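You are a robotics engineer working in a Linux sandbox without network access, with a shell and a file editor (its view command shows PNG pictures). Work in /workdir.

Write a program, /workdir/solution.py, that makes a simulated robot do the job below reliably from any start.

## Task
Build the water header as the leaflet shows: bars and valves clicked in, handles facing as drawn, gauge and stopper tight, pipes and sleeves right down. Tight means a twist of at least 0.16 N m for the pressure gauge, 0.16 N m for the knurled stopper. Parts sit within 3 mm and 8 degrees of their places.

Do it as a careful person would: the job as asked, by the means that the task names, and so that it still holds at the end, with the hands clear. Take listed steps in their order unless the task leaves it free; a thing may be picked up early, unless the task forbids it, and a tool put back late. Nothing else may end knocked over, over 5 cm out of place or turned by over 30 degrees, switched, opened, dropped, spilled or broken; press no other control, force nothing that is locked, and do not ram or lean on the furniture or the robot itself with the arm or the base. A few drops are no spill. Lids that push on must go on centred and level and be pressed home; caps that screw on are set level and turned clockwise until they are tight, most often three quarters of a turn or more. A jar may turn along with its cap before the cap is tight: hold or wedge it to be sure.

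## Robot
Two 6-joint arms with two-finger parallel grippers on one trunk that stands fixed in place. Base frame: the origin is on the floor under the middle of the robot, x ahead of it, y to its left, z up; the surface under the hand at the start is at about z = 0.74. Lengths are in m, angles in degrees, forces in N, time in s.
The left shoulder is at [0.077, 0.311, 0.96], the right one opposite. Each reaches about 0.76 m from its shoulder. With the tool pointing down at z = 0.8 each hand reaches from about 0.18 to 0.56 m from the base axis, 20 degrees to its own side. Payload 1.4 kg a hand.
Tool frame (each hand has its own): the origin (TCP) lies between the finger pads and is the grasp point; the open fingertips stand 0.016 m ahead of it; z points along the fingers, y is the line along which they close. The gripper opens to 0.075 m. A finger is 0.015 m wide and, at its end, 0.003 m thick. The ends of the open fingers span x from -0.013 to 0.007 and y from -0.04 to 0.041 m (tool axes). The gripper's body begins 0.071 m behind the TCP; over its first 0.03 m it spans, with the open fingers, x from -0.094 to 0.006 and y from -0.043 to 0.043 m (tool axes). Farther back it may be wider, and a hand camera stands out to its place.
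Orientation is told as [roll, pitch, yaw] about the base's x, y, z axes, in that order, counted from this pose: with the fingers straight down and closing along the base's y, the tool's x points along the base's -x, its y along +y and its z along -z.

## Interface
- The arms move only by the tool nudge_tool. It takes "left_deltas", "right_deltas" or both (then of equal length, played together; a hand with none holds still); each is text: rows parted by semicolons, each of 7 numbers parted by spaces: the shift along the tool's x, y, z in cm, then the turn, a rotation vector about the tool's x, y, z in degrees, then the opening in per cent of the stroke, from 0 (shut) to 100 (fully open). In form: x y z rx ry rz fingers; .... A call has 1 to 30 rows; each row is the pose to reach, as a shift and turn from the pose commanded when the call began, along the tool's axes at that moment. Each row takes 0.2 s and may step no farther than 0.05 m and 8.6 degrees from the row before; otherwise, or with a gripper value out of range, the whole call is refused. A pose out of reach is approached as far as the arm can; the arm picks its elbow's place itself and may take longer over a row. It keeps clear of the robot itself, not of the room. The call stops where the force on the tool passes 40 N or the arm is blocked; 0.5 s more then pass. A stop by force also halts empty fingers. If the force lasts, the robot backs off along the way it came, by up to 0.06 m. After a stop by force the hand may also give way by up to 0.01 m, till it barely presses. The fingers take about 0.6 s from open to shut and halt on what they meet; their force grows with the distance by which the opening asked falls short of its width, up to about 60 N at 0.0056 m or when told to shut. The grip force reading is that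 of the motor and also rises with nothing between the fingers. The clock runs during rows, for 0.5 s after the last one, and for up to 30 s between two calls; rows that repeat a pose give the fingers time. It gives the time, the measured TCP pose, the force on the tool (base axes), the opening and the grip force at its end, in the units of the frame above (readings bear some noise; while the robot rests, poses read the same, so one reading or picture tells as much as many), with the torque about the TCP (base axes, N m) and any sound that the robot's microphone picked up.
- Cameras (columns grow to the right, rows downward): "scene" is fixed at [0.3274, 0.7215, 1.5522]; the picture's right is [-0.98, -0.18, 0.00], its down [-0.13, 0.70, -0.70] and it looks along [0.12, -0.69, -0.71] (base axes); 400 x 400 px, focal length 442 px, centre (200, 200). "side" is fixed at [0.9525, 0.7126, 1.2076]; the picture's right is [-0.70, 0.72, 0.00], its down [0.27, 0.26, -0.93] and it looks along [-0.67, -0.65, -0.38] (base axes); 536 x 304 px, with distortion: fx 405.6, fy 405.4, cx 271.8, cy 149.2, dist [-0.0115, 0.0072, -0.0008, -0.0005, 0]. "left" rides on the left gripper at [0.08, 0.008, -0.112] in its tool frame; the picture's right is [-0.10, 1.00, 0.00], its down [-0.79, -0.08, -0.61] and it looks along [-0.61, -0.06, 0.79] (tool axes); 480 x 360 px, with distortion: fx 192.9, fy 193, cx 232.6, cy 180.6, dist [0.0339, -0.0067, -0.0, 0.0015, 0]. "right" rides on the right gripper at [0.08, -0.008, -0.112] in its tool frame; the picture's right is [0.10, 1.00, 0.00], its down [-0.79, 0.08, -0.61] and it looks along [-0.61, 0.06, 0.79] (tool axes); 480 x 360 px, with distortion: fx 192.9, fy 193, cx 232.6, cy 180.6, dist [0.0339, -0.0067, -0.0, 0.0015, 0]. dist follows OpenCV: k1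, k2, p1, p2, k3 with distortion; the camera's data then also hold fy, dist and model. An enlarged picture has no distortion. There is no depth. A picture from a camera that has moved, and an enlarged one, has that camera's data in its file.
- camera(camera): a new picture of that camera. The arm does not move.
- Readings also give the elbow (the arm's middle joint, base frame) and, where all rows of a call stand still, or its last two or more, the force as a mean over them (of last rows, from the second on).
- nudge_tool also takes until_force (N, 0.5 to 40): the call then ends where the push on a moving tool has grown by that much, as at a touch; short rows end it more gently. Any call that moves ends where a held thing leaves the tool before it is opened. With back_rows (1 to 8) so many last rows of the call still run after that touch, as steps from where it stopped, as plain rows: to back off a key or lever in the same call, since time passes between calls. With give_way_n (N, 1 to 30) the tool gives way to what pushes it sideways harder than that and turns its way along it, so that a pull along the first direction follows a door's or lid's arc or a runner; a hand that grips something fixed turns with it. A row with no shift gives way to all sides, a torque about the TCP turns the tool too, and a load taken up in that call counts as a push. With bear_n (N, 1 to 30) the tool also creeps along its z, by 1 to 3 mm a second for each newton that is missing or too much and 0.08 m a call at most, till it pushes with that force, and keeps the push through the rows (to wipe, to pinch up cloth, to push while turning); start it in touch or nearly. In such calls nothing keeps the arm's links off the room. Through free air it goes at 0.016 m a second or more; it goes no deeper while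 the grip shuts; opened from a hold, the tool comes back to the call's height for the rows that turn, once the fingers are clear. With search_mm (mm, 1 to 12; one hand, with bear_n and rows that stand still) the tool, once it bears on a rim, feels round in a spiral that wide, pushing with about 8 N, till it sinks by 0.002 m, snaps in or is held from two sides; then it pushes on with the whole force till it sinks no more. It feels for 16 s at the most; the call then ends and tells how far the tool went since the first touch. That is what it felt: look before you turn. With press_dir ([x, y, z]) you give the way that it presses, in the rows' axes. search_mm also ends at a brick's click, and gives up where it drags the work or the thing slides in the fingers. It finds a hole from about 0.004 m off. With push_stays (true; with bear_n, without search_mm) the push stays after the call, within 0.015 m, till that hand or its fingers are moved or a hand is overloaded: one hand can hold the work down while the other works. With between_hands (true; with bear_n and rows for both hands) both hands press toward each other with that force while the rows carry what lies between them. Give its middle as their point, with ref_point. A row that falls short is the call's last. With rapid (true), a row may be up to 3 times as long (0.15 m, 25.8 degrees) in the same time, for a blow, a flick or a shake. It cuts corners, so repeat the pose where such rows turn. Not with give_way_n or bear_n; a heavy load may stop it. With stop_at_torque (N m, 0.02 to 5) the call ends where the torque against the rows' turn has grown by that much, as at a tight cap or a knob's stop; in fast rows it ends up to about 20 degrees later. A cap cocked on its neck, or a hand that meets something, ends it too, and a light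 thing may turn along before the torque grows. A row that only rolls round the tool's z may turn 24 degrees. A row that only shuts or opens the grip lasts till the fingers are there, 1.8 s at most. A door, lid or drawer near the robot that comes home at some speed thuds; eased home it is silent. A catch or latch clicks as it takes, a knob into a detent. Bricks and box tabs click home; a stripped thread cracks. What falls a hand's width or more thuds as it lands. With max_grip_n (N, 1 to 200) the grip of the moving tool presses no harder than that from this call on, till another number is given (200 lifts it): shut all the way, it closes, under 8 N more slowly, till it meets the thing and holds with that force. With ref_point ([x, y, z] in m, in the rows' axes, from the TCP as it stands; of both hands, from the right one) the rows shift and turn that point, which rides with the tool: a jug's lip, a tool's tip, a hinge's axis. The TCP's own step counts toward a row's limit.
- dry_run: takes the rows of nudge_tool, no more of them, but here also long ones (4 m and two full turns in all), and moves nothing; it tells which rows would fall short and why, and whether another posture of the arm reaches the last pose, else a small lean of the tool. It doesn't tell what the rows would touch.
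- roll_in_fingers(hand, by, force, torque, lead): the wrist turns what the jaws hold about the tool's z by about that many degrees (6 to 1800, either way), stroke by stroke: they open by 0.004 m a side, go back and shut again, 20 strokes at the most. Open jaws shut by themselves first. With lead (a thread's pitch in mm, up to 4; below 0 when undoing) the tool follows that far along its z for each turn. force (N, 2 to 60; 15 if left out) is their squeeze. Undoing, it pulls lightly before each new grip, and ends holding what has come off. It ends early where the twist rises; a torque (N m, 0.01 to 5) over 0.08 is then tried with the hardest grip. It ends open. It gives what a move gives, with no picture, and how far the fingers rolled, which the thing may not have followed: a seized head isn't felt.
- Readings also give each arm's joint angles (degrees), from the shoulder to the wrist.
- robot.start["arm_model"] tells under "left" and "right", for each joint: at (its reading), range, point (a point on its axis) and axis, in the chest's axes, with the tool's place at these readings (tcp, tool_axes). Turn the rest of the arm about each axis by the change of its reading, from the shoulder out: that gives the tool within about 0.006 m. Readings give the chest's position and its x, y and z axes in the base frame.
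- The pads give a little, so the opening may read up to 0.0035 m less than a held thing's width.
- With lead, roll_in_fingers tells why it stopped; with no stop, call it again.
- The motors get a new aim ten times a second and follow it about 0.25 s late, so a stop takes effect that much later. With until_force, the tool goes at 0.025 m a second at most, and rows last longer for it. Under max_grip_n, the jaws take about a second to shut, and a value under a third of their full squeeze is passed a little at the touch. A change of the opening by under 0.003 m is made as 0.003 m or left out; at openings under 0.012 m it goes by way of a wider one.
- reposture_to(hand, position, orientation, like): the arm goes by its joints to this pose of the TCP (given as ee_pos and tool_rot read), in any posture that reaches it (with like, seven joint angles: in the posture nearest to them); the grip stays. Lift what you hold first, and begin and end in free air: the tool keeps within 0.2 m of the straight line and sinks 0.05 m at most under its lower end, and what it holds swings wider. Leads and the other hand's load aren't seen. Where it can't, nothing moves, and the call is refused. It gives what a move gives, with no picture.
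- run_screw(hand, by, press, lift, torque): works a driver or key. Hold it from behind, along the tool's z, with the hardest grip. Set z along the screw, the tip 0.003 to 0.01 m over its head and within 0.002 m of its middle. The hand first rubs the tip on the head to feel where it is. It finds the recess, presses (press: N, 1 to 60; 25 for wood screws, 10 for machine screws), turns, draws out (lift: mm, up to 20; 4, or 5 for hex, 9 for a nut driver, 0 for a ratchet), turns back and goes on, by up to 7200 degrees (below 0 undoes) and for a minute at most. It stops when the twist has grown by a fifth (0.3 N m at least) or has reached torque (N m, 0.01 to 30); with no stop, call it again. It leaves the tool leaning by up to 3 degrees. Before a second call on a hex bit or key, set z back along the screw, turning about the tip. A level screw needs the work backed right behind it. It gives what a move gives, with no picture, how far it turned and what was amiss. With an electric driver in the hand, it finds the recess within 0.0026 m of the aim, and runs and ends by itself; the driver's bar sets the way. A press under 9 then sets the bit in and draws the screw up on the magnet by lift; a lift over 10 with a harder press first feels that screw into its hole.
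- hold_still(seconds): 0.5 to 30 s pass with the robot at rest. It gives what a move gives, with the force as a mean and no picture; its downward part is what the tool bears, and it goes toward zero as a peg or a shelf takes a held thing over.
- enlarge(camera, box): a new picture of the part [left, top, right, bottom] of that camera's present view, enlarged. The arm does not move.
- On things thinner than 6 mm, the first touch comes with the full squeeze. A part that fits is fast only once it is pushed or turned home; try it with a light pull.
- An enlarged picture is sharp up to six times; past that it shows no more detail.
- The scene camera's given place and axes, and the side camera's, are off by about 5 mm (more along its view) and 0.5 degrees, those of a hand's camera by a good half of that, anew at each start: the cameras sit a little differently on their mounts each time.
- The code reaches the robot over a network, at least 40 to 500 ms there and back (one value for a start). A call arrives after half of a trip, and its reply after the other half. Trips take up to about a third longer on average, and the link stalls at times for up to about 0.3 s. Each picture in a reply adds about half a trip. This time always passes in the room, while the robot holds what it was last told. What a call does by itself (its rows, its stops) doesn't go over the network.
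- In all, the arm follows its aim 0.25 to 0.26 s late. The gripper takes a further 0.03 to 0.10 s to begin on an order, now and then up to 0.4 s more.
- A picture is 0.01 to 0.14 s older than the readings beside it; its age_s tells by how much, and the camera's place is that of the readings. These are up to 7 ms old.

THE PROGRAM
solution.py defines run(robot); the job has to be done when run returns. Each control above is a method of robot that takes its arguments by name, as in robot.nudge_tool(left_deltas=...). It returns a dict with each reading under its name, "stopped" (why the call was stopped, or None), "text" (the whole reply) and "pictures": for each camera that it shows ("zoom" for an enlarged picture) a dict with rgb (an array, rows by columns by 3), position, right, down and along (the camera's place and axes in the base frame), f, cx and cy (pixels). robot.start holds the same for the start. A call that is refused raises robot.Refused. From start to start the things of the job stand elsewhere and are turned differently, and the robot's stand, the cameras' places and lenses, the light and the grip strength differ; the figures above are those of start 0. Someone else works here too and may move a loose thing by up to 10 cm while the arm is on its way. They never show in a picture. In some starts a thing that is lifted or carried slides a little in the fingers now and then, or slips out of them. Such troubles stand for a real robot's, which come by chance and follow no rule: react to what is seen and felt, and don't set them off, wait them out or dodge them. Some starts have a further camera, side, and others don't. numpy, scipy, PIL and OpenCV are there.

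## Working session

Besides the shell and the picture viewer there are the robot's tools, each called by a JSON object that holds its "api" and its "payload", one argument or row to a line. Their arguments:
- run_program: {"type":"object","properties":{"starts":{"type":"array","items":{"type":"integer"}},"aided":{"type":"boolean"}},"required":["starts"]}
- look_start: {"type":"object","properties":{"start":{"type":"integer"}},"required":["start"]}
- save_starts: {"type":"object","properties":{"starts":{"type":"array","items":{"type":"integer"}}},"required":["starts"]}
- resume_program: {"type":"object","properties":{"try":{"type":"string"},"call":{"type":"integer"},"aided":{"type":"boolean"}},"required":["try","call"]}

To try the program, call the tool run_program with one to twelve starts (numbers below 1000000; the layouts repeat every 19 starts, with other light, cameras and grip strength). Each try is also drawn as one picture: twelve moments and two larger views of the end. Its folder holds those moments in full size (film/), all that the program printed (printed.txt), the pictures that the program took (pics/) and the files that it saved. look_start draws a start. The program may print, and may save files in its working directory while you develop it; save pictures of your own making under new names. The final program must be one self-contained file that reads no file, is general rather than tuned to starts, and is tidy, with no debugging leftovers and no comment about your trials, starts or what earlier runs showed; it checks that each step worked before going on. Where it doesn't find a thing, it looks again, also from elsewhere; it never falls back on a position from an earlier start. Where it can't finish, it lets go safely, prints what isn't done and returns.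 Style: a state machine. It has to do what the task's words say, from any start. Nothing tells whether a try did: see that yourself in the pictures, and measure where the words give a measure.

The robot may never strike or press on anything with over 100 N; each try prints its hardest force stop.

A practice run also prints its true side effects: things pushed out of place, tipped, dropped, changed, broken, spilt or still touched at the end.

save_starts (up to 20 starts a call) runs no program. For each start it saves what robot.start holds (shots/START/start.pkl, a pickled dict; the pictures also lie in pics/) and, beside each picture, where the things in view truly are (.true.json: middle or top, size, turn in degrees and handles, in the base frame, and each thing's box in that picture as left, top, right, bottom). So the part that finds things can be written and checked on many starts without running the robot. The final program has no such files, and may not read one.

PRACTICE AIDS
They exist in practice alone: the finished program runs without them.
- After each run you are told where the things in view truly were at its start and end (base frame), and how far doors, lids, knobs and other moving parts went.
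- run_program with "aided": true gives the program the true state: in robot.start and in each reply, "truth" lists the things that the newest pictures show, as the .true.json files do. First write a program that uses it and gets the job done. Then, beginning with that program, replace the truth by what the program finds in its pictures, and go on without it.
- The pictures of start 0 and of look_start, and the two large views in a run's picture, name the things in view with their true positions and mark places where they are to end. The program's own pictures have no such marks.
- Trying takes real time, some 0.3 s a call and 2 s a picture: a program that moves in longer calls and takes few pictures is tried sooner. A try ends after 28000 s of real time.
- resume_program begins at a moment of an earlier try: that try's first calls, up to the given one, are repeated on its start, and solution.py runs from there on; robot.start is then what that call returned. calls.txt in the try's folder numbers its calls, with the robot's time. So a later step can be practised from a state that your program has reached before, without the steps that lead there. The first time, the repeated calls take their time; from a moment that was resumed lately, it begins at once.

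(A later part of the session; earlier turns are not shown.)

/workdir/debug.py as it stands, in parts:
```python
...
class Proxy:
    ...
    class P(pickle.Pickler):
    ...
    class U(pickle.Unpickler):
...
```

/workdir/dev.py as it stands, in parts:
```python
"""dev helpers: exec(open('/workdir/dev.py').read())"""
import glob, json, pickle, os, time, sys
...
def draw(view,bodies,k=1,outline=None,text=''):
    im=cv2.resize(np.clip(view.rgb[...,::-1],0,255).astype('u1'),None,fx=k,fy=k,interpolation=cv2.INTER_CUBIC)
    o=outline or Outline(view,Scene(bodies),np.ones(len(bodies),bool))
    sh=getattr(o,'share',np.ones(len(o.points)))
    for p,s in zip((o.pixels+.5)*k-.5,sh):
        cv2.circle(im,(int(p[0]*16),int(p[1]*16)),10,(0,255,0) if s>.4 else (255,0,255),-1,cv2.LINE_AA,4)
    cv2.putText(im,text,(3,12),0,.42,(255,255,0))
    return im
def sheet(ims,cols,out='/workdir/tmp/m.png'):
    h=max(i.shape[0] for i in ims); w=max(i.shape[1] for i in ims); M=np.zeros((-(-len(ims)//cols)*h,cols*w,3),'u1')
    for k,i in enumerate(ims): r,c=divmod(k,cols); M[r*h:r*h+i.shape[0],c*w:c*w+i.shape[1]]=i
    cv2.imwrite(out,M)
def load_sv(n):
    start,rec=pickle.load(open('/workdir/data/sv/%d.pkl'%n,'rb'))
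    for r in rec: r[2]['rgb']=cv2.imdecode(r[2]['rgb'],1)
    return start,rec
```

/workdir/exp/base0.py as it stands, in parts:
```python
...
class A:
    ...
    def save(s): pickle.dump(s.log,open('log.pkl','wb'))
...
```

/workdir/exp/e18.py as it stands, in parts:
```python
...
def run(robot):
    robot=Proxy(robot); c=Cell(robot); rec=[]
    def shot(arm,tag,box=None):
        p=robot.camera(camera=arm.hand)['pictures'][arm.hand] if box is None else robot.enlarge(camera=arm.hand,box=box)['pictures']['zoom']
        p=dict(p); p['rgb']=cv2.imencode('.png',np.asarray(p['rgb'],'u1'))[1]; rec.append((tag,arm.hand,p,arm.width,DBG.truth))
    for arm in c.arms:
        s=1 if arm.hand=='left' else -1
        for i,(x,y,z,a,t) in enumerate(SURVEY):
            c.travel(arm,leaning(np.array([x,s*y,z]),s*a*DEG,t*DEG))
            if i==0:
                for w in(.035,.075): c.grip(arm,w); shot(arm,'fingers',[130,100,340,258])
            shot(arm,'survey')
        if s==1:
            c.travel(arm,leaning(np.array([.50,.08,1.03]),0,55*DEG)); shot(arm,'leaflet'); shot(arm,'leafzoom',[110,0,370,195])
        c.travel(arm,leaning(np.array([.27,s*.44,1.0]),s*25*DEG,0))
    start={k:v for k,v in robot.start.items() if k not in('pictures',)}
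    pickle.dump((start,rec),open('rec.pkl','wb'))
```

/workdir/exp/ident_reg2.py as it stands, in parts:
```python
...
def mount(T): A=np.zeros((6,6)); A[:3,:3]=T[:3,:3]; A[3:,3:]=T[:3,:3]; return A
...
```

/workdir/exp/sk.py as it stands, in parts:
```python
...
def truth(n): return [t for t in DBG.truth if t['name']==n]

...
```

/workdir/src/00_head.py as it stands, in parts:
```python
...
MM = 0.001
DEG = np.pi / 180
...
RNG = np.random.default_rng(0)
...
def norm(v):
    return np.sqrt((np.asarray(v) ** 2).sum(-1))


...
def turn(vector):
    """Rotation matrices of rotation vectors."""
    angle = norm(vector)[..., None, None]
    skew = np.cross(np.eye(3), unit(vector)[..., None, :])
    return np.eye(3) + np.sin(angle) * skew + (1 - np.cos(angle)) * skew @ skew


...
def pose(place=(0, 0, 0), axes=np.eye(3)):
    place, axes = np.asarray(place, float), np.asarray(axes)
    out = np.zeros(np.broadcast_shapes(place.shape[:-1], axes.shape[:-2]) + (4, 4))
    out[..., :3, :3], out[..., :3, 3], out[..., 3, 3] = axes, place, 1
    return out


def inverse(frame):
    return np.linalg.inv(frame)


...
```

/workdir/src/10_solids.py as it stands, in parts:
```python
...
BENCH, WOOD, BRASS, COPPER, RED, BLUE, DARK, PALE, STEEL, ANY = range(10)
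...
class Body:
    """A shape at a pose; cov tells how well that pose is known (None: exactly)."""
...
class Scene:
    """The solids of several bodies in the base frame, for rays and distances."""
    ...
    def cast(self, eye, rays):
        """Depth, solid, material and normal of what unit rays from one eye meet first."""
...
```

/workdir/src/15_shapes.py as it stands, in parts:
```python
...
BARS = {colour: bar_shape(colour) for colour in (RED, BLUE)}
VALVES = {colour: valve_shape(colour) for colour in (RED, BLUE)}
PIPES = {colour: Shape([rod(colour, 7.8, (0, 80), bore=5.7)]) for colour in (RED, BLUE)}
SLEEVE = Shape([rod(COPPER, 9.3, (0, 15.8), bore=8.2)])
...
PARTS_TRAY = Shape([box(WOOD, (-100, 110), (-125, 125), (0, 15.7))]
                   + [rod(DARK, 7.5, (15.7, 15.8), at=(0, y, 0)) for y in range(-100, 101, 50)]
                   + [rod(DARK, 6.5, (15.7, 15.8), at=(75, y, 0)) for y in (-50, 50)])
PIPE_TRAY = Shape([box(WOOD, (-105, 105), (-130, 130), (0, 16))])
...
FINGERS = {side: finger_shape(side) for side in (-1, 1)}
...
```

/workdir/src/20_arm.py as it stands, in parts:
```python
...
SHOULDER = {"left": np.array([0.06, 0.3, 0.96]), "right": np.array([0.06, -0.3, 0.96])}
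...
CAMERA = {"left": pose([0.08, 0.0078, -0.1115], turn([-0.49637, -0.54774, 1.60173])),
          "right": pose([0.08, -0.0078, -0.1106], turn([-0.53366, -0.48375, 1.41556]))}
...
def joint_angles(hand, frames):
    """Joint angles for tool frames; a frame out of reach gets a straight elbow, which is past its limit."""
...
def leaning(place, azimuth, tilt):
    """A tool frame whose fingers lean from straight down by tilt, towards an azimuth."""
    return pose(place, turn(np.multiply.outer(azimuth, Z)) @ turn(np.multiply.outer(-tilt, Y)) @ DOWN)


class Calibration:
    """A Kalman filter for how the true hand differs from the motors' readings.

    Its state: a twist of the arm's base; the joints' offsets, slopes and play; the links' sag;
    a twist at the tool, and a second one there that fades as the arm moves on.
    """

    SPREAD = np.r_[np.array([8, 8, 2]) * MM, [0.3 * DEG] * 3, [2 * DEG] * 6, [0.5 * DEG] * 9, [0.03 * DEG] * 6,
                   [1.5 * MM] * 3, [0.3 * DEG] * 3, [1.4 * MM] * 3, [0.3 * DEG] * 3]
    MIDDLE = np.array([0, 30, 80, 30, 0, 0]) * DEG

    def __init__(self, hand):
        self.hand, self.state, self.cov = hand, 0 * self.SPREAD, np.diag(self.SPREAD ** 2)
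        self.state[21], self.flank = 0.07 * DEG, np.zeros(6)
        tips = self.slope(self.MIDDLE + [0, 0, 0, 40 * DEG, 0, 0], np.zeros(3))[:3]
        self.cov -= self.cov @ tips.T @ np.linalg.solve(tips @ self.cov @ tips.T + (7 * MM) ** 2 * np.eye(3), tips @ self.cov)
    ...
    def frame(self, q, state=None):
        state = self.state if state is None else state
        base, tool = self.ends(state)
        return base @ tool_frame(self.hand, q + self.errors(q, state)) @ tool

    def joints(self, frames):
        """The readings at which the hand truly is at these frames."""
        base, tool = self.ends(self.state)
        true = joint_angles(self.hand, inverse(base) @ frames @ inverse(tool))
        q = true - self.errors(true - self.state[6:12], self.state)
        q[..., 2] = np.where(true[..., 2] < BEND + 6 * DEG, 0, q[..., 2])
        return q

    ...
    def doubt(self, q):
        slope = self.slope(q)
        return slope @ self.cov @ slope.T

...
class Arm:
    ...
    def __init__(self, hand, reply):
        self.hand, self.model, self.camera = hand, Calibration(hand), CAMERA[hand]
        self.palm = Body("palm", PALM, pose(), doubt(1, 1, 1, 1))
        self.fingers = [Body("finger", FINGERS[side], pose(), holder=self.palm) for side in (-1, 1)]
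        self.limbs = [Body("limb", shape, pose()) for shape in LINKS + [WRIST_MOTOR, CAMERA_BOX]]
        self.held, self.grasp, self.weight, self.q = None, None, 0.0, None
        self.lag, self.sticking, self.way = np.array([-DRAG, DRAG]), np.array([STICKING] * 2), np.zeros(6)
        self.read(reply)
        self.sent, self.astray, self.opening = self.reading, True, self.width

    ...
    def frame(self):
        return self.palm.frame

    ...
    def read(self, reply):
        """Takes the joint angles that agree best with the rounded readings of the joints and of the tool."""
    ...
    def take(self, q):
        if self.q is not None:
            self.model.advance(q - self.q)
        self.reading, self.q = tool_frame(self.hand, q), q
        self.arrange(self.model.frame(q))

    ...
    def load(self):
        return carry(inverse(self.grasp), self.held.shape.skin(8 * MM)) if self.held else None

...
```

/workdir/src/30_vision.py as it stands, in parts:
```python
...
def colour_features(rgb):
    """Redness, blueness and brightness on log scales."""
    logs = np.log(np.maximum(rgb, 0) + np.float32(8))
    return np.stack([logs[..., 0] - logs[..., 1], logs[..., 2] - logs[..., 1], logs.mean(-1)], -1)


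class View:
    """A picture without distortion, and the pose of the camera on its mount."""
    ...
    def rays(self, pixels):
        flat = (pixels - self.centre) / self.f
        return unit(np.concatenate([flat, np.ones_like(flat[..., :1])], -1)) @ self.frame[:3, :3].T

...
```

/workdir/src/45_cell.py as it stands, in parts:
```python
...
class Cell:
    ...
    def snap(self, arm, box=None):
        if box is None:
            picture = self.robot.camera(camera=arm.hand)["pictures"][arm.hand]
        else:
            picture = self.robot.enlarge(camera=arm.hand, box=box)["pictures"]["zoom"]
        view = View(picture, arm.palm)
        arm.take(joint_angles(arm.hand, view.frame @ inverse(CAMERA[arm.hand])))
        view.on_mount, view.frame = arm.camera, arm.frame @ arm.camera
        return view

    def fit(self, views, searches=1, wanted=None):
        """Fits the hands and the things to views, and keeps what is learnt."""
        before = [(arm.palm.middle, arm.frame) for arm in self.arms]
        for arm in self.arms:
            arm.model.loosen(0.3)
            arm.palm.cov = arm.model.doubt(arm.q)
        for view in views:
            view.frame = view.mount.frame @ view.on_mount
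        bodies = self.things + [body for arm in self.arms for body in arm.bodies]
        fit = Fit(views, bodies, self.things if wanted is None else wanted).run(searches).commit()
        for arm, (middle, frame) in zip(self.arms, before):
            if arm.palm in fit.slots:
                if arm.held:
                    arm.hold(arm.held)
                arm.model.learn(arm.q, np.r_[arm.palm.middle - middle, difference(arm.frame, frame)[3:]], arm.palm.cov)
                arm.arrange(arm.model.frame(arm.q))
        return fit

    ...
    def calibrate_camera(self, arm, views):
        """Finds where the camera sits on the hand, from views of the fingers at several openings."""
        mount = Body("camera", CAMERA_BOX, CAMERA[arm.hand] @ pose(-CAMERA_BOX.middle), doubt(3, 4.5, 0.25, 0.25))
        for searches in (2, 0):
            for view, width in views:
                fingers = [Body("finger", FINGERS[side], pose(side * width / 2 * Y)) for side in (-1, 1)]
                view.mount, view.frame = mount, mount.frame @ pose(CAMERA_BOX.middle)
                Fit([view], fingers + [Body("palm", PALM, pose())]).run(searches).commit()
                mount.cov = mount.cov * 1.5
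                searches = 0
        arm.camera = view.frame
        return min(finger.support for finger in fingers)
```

View /workdir/tmp/m.png

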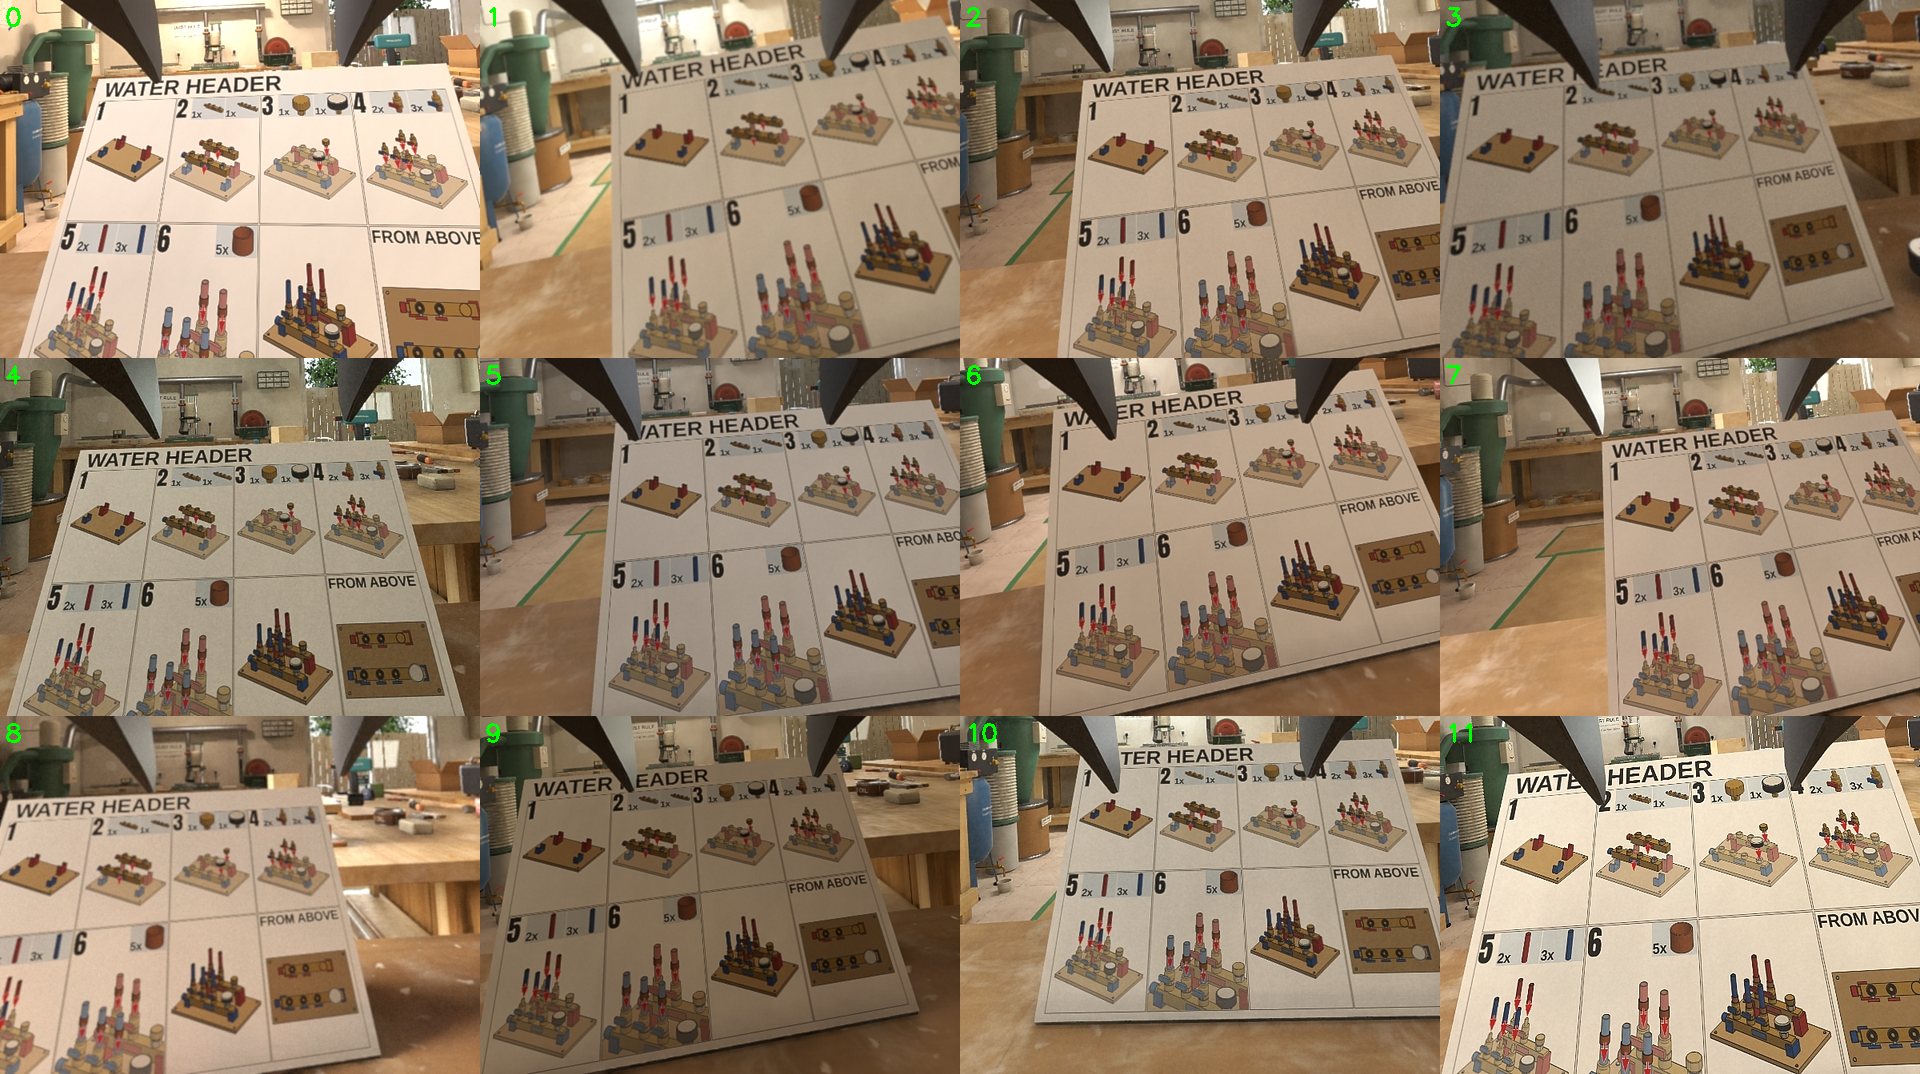

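```bash
cd /workdir && python - <<'EOF'
exec(open('/workdir/dev.py').read())
ims=[]
for n in range(12,19):
    s,rec=load_sv(n); im=[r[2]['rgb'] for r in rec if r[0]=='leafzoom'][0][::-1,::-1,::-1][120:,200:].copy(); cv2.putText(im,str(n),(5,25),0,.8,(0,255,0),2); ims.append(im)
sheet(ims,7,'/workdir/tmp/m2.png')
T={}
for n in range(19):
    s,rec=load_sv(n); U={}
    for tr in [s['truth']]+[r[4] for r in rec]:
        for t in tr:
            if not any(k[0]==t['name'] and norm(np.array(k[1])-t['centre'])<.006 for k in U): U[(t['name'],tuple(t['centre']))]=t
    T[n]=list(U.values())
    odd=[(t['name'][:11],t['centre'],t['yaw'],t['tilt']) for t in U.values() if not(('pipe' in t['name'] or 'sleeve' in t['name'] or 'valve' in t['name']) and t['tilt']==0)]
    print(n,len(U),*['%s %s y%d t%d;'%(a,b,c,d) for a,b,c,d in odd])
pickle.dump(T,open('/workdir/data/truth.pkl','wb'))
print({t['name']:t['size'] for t in T[17]})
s,rec=load_sv(2); sheet([r[2]['rgb'][::-1,::-1,::-1] for r in rec if r[0]=='survey'],5)
EOF
```

```text
0 16 cold water  [0.235, 0.232, 0.763] y138 t86; blue handle [0.488, -0.188, 0.76] y-3 t81; hot water b [0.404, 0.194, 0.77] y-66 t90;
1 16 copper slee [0.444, -0.407, 0.749] y-28 t90; cold water  [0.352, 0.253, 0.754] y113 t90; hot water b [0.497, 0.174, 0.768] y105 t90;
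2 16 cold water  [0.33, 0.308, 0.763] y-58 t94; hot water b [0.503, 0.304, 0.777] y-108 t0;
3 16 cold water  [0.369, 0.259, 0.76] y-65 t90; hot water b [0.491, 0.388, 0.777] y-79 t0;
4 16 cold water  [0.34, 0.387, 0.762] y-42 t94; hot water b [0.519, 0.332, 0.77] y96 t90;
5 16 copper slee [0.432, -0.41, 0.749] y-178 t90; cold water  [0.396, 0.4, 0.766] y29 t85; hot water b [0.521, 0.36, 0.777] y-104 t0;
6 16 cold water  [0.34, 0.21, 0.767] y64 t82; hot water b [0.441, 0.302, 0.77] y-84 t90;
7 16 copper slee [0.394, -0.39, 0.749] y-15 t90; cold water  [0.389, 0.363, 0.761] y90 t67; blue handle [0.485, -0.12, 0.775] y73 t12; hot water b [0.53, 0.234, 0.77] y80 t90;
8 16 cold water  [0.299, 0.265, 0.76] y153 t70; blue handle [0.587, -0.062, 0.768] y-159 t35; hot water b [0.437, 0.396, 0.777] y-78 t0;
9 16 cold water  [0.362, 0.319, 0.77] y-70 t90; hot water b [0.461, 0.377, 0.77] y-55 t90;
10 16 cold water  [0.288, 0.153, 0.764] y4 t91; hot water b [0.427, 0.25, 0.777] y-76 t0;
11 16 copper slee [0.335, -0.356, 0.749] y165 t90; cold water  [0.277, 0.43, 0.754] y116 t90; hot water b [0.423, 0.468, 0.77] y107 t90;
12 16 cold water  [0.368, 0.249, 0.77] y-109 t90; hot water b [0.49, 0.336, 0.777] y-106 t0;
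13 16 copper slee [0.419, -0.118, 0.763] y-140 t20; cold water  [0.321, 0.38, 0.764] y65 t83; hot water b [0.438, 0.442, 0.77] y-95 t90;
14 16 copper slee [0.347, -0.205, 0.749] y179 t90; cold water  [0.339, 0.316, 0.768] y-178 t90; hot water b [0.457, 0.168, 0.77] y-85 t90;
15 16 cold water  [0.352, 0.342, 0.763] y-62 t101; hot water b [0.519, 0.24, 0.77] y90 t90;
16 17 copper slee [0.453, -0.357, 0.75] y-13 t90; cold water  [0.286, 0.356, 0.761] y-80 t101; hot water b [0.41, 0.483, 0.77] y126 t90; red handled [0.622, -0.382, 0.753] y65 t90;
17 16 cold water  [0.389, 0.289, 0.77] y75 t90; hot water b [0.462, 0.431, 0.777] y-82 t0;
18 17 cold water  [0.398, 0.268, 0.77] y-73 t90; hot water b [0.49, 0.4, 0.77] y-84 t90; red handled [0.562, -0.443, 0.757] y25 t90;
{'blue pipe stub': [0.016, 0.016, 0.08], 'copper sleeve': [0.02, 0.02, 0.016], 'red pipe stub': [0.016, 0.016, 0.08], 'cold water bar': [0.246, 0.028, 0.042], 'blue handled valve': [0.029, 0.036, 0.068], 'hot water bar': [0.196, 0.028, 0.042], 'red handled valve': [0.029, 0.036, 0.068]}
```

View /workdir/tmp/m2.png

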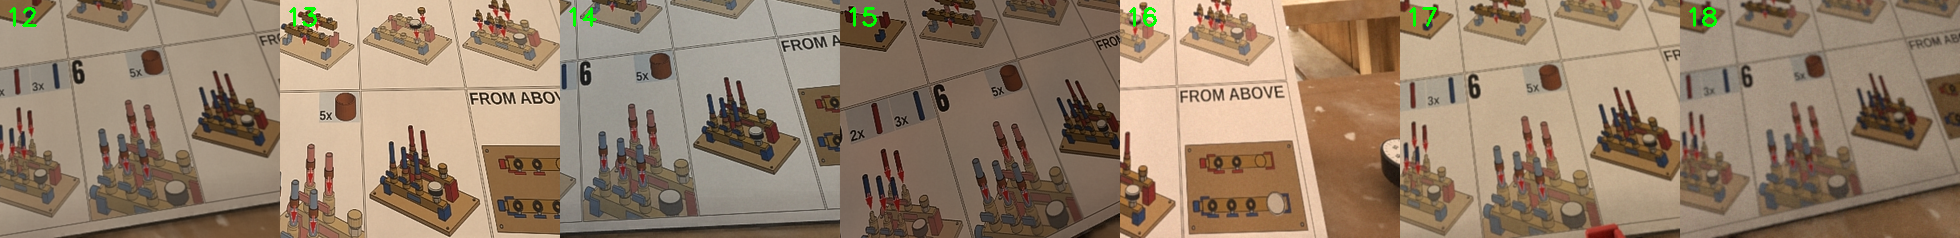

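View /workdir/tmp/m.png

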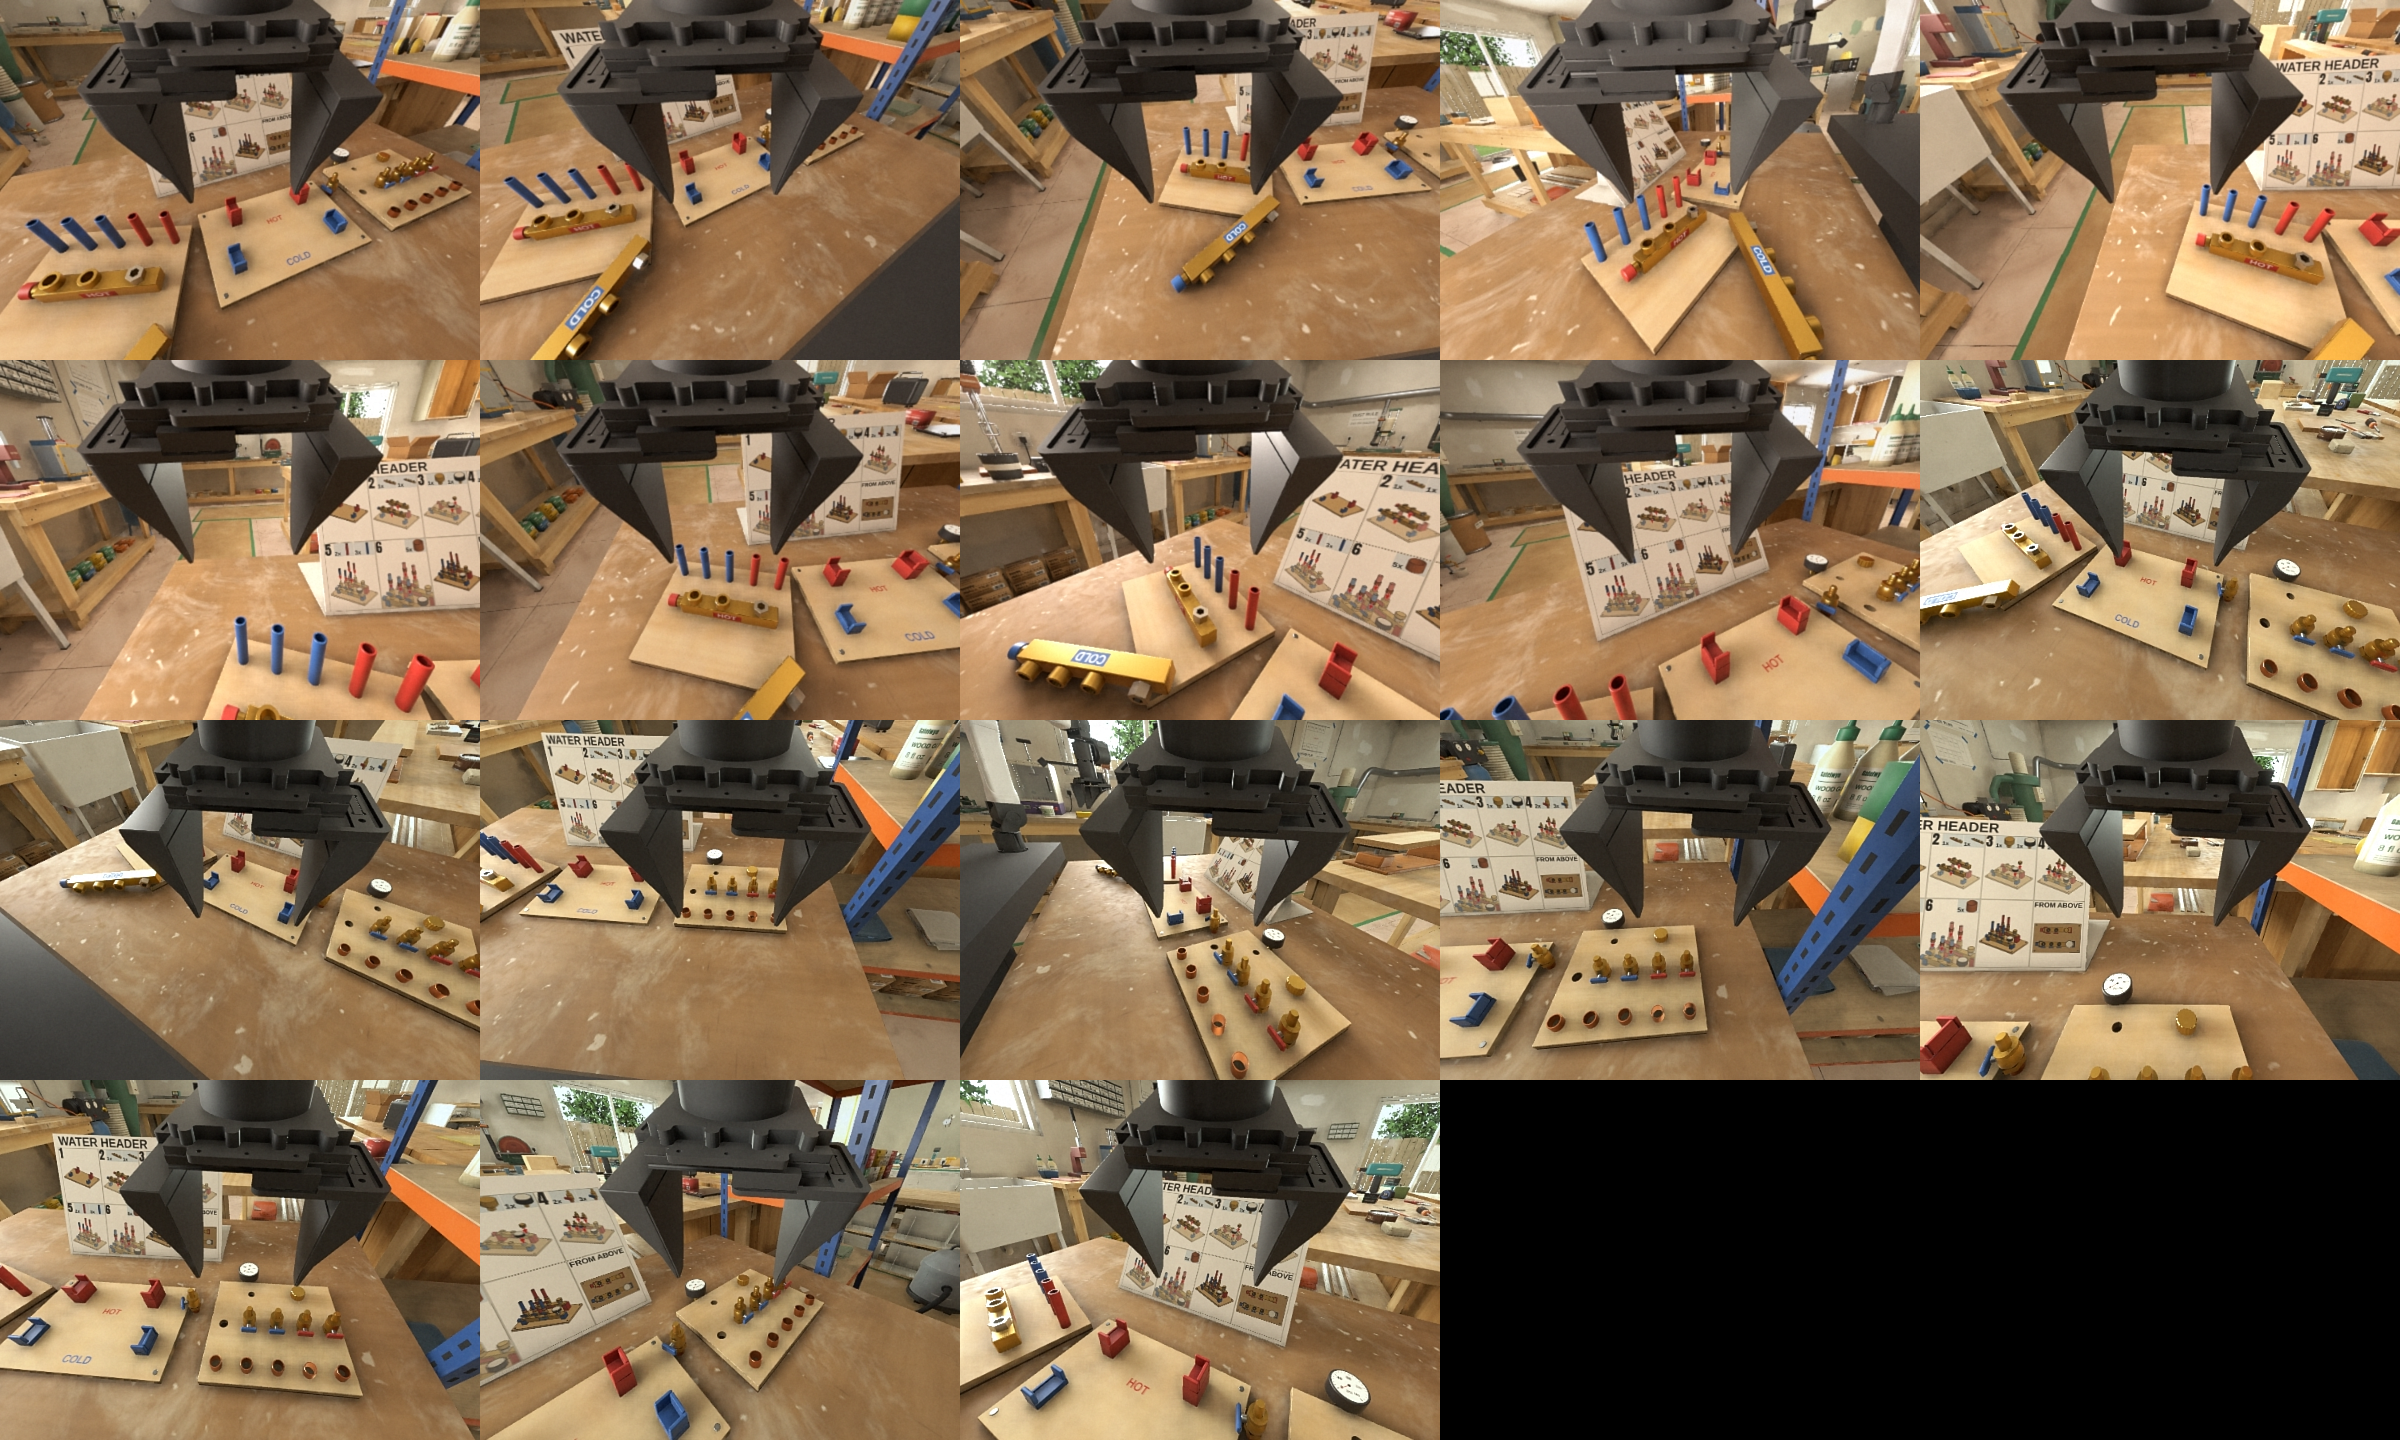

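```bash
cd /workdir && python - <<'EOF'
s=open('src/45_cell.py').read()
s=s.replace('''        view = View(picture, arm.palm)
        arm.take(joint_angles(arm.hand, view.frame @ inverse(CAMERA[arm.hand])))
        view.on_mount, view.frame = arm.camera, arm.frame @ arm.camera
        return view
''','''        view = View(picture, arm.palm)
        view.arm, view.width, view.q = arm, arm.width, joint_angles(arm.hand, view.frame @ inverse(CAMERA[arm.hand]))
        self.recall(view)
        return view

    @staticmethod
    def recall(view):
        """Thinks of an arm as standing where it stood for a view."""
        arm = view.arm
        arm.width = view.width
        arm.take(view.q)
        view.frame, view.tint = arm.frame @ arm.camera, arm.tint
''')
s=s.replace("view.frame = view.mount.frame @ view.on_mount","view.frame = view.arm.frame @ view.arm.camera")
s=s.replace('''            for view, width in views:
                fingers = [Body("finger", FINGERS[side], pose(side * width / 2 * Y)) for side in (-1, 1)]''','''            for view in views:
                fingers = [Body("finger", FINGERS[side], pose(side * view.width / 2 * Y)) for side in (-1, 1)]''')
open('src/45_cell.py','w').write(s)
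s=open('src/20_arm.py').read()
s=s.replace("self.hand, self.model, self.camera = hand, Calibration(hand), CAMERA[hand]","self.hand, self.model, self.camera, self.tint = hand, Calibration(hand), CAMERA[hand], np.zeros(3)")
s=s.replace("np.array([8, 8, 2]) * MM","np.array([11, 11, 2]) * MM")
open('src/20_arm.py','w').write(s)
EOF
cat >> dev.py <<'EOF'
class Replay:
    def __init__(s,start): s.start=start; s.pic=None
    def camera(s,camera): return {'pictures':{camera:s.pic}}
def replay(n,cls=None):
    start,rec=load_sv(n); c=(cls or Cell)(Replay(start)); V={'fingers':[],'survey':[],'leaflet':[],'leafzoom':[]}; q0=[a.q for a in c.arms]
    for tag,h,p,w,_ in rec:
        a=c.arms[h=='right']; c.robot.pic=p; a.width=w; V[tag].append(c.snap(a))
    for a,q in zip(c.arms,q0): a.take(a.model.joints(leaning(np.array([.27,SHOULDER[a.hand][1]*1.47,1.0]),SHOULDER[a.hand][1]*1.4,0))); a.parked=a.q
    for a in c.arms: c.calibrate_camera(a,[v for v in V['fingers'] if v.arm is a])
    return c,V
def yawed(x,y,z,a): return pose([x,y,z],turn(Z*a*DEG))
def shape_of(n):
    col=RED if('red' in n or 'hot' in n) else BLUE
    return PIPES[col] if 'pipe' in n else SLEEVE if 'sleeve' in n else BARS[col] if 'bar' in n else VALVES[col]
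TRUTH=pickle.load(open('/workdir/data/truth.pkl','rb'))
EOF
cat > exp/colour0.py <<'EOF'
exec(open('/workdir/dev.py').read())
out=[]; ims=[]
for n in range(19):
    c,V=replay(n); P=[]
    for t in TRUTH[n]:
        if t['tilt']==0:
            s=shape_of(t['name']); R=turn(Z*(t['yaw']+90)*DEG); P.append(Body(t['name'],s,pose(np.array(t['centre'])-R@s.middle,R)))
    v=[b for b in P if 'red handled' in b.name][0]; p=[b for b in P if 'pipe' in b.name][2]
    T=v.frame@pose([0,.05,0]); T[2,3]=.74; c.things+=[Body('tray',PARTS_TRAY,T,doubt(2,.01,.01,.5))]
    T=p.frame@pose([-.07,0,0]); T[2,3]=.74; c.things+=[Body('ptray',PIPE_TRAY,T,doubt(3,.01,.01,.5))]+P
    sup=[]
    for rep in range(2):
      for k in (6,4,2,0,3,7,5,1,8):
        for view in (V['survey'][k],V['survey'][9+k]):
            c.recall(view); f=c.fit([view],3 if rep==0 else 1); o=f.outlines[0]; view.arm.take(view.arm.parked)
            if rep:
                s=(o.share*o.length).sum()/(o.length.sum()+1e-9); sup.append(s)
                if k==6 and n<6: ims.append(draw(view,None,1,o))
                if s>.5 and k in(0,3,4,6,7):
                    c.recall(view); fr=view.frame; view.frame=f.views[0].frame
                    sc=Scene(c.things+view.arm.bodies); px=np.stack(np.meshgrid(np.arange(480),np.arange(360)),-1).reshape(-1,2)[:480*260].astype(float)
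                    d,sol,m,_=sc.cast(view.eye,view.rays(px)); hit=view.eye+view.rays(px)*d[:,None]; own=sc.owner[sol]
                    m=np.where((own>=len(c.things))|(own==1)|(sol<0),ANY,m); m=np.where((m==BENCH)&((hit[:,0]<.22)|(hit[:,0]>.42)|(hit[:,1]>0)|(hit[:,1]<-.45)),ANY,m)
                    m=np.where((m==WOOD)&(hit[:,1]>0),ANY,m).reshape(260,480).astype('u1'); ok=cv2.erode(m,np.ones((3,3)))==cv2.dilate(m,np.ones((3,3)))
                    F=colour_features(view.rgb[:260])
                    for mat in range(9):
                        x=F[ok&(m==mat)]
                        if len(x): x=x[RNG.integers(len(x),size=min(len(x),300))]; out.append(np.c_[x,np.tile([mat,n,view.arm.hand=='right',k],(len(x),1))])
                    view.arm.take(view.arm.parked)
    print(n,np.array(sup).round(2))
np.save('/workdir/data/col0.npy',np.vstack(out)); sheet(ims,4)
EOF
time python exp/colour0.py
```

```text
0 [0.84 0.83 0.84 0.84 0.78 0.82 0.84 0.73 0.81 0.79 0.84 0.82 0.   0.86 0.81 0.82 0.86 0.78]
1 [0.76 0.84 0.79 0.87 0.69 0.8  0.73 0.82 0.66 0.75 0.73 0.81 0.79 0.79 0.75 0.8  0.68 0.73]
2 [0.73 0.85 0.79 0.85 0.7  0.83 0.79 0.81 0.74 0.79 0.79 0.83 0.83 0.84 0.77 0.81 0.74 0.82]
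3 [0.8  0.83 0.81 0.84 0.81 0.82 0.77 0.82 0.82 0.8  0.71 0.81 0.83 0.98 0.8  0.84 0.86 0.85]
4 [0.78 0.8  0.77 0.83 0.74 0.8  0.8  0.77 0.8  0.73 0.75 0.81 0.86 0.9  0.79 0.82 0.76 0.76]
5 [0.8  0.88 0.81 0.88 0.78 0.84 0.85 0.84 0.8  0.8  0.78 0.87 0.82 0.89 0.82 0.85 0.83 0.78]
6 [0.75 0.87 0.85 0.88 0.79 0.83 0.82 0.83 0.77 0.84 0.8  0.86 0.89 0.79 0.82 0.84 0.81 0.81]
7 [0.75 0.83 0.77 0.79 0.72 0.84 0.81 0.75 0.77 0.78 0.73 0.84 0.85 0.84 0.78 0.82 0.72 0.78]
8 [0.72 0.86 0.77 0.81 0.7  0.86 0.71 0.81 0.69 0.77 0.62 0.85 0.83 0.77 0.72 0.76 0.73 0.76]
9 [0.76 0.77 0.78 0.75 0.7  0.76 0.78 0.7  0.71 0.62 0.66 0.81 0.84 0.7  0.78 0.7  0.73 0.66]
10 [0.8  0.83 0.82 0.86 0.73 0.81 0.82 0.76 0.78 0.81 0.82 0.84 0.91 0.85 0.8  0.8  0.84 0.83]
11 [0.85 0.78 0.85 0.76 0.83 0.75 0.83 0.8  0.89 0.74 0.86 0.74 0.86 0.88 0.87 0.75 0.83 0.88]
12 [0.73 0.79 0.79 0.81 0.74 0.76 0.79 0.76 0.76 0.73 0.76 0.8  0.88 0.79 0.8  0.77 0.69 0.68]
13 [0.83 0.85 0.86 0.81 0.73 0.84 0.86 0.84 0.84 0.82 0.78 0.82 0.91 0.81 0.91 0.8  0.76 0.83]
14 [0.83 0.83 0.84 0.81 0.81 0.83 0.83 0.78 0.79 0.78 0.78 0.83 0.88 0.98 0.81 0.8  0.83 0.85]
15 [0.77 0.76 0.79 0.74 0.71 0.77 0.81 0.71 0.7  0.75 0.71 0.78 0.87 0.73 0.78 0.73 0.72 0.7 ]
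16 [0.82 0.8  0.83 0.8  0.76 0.8  0.79 0.8  0.81 0.72 0.76 0.84 0.85 0.85 0.84 0.75 0.77 0.81]
17 [0.77 0.81 0.81 0.83 0.73 0.84 0.78 0.81 0.77 0.8  0.75 0.83 0.86 0.72 0.76 0.8  0.78 0.82]
18 [0.66 0.85 0.7  0.84 0.67 0.84 0.72 0.81 0.7  0.81 0.64 0.84 0.81 0.78 0.69 0.82 0.67 0.81]
real	2m3.687s
user	3m10.264s
sys	0m8.388s
```

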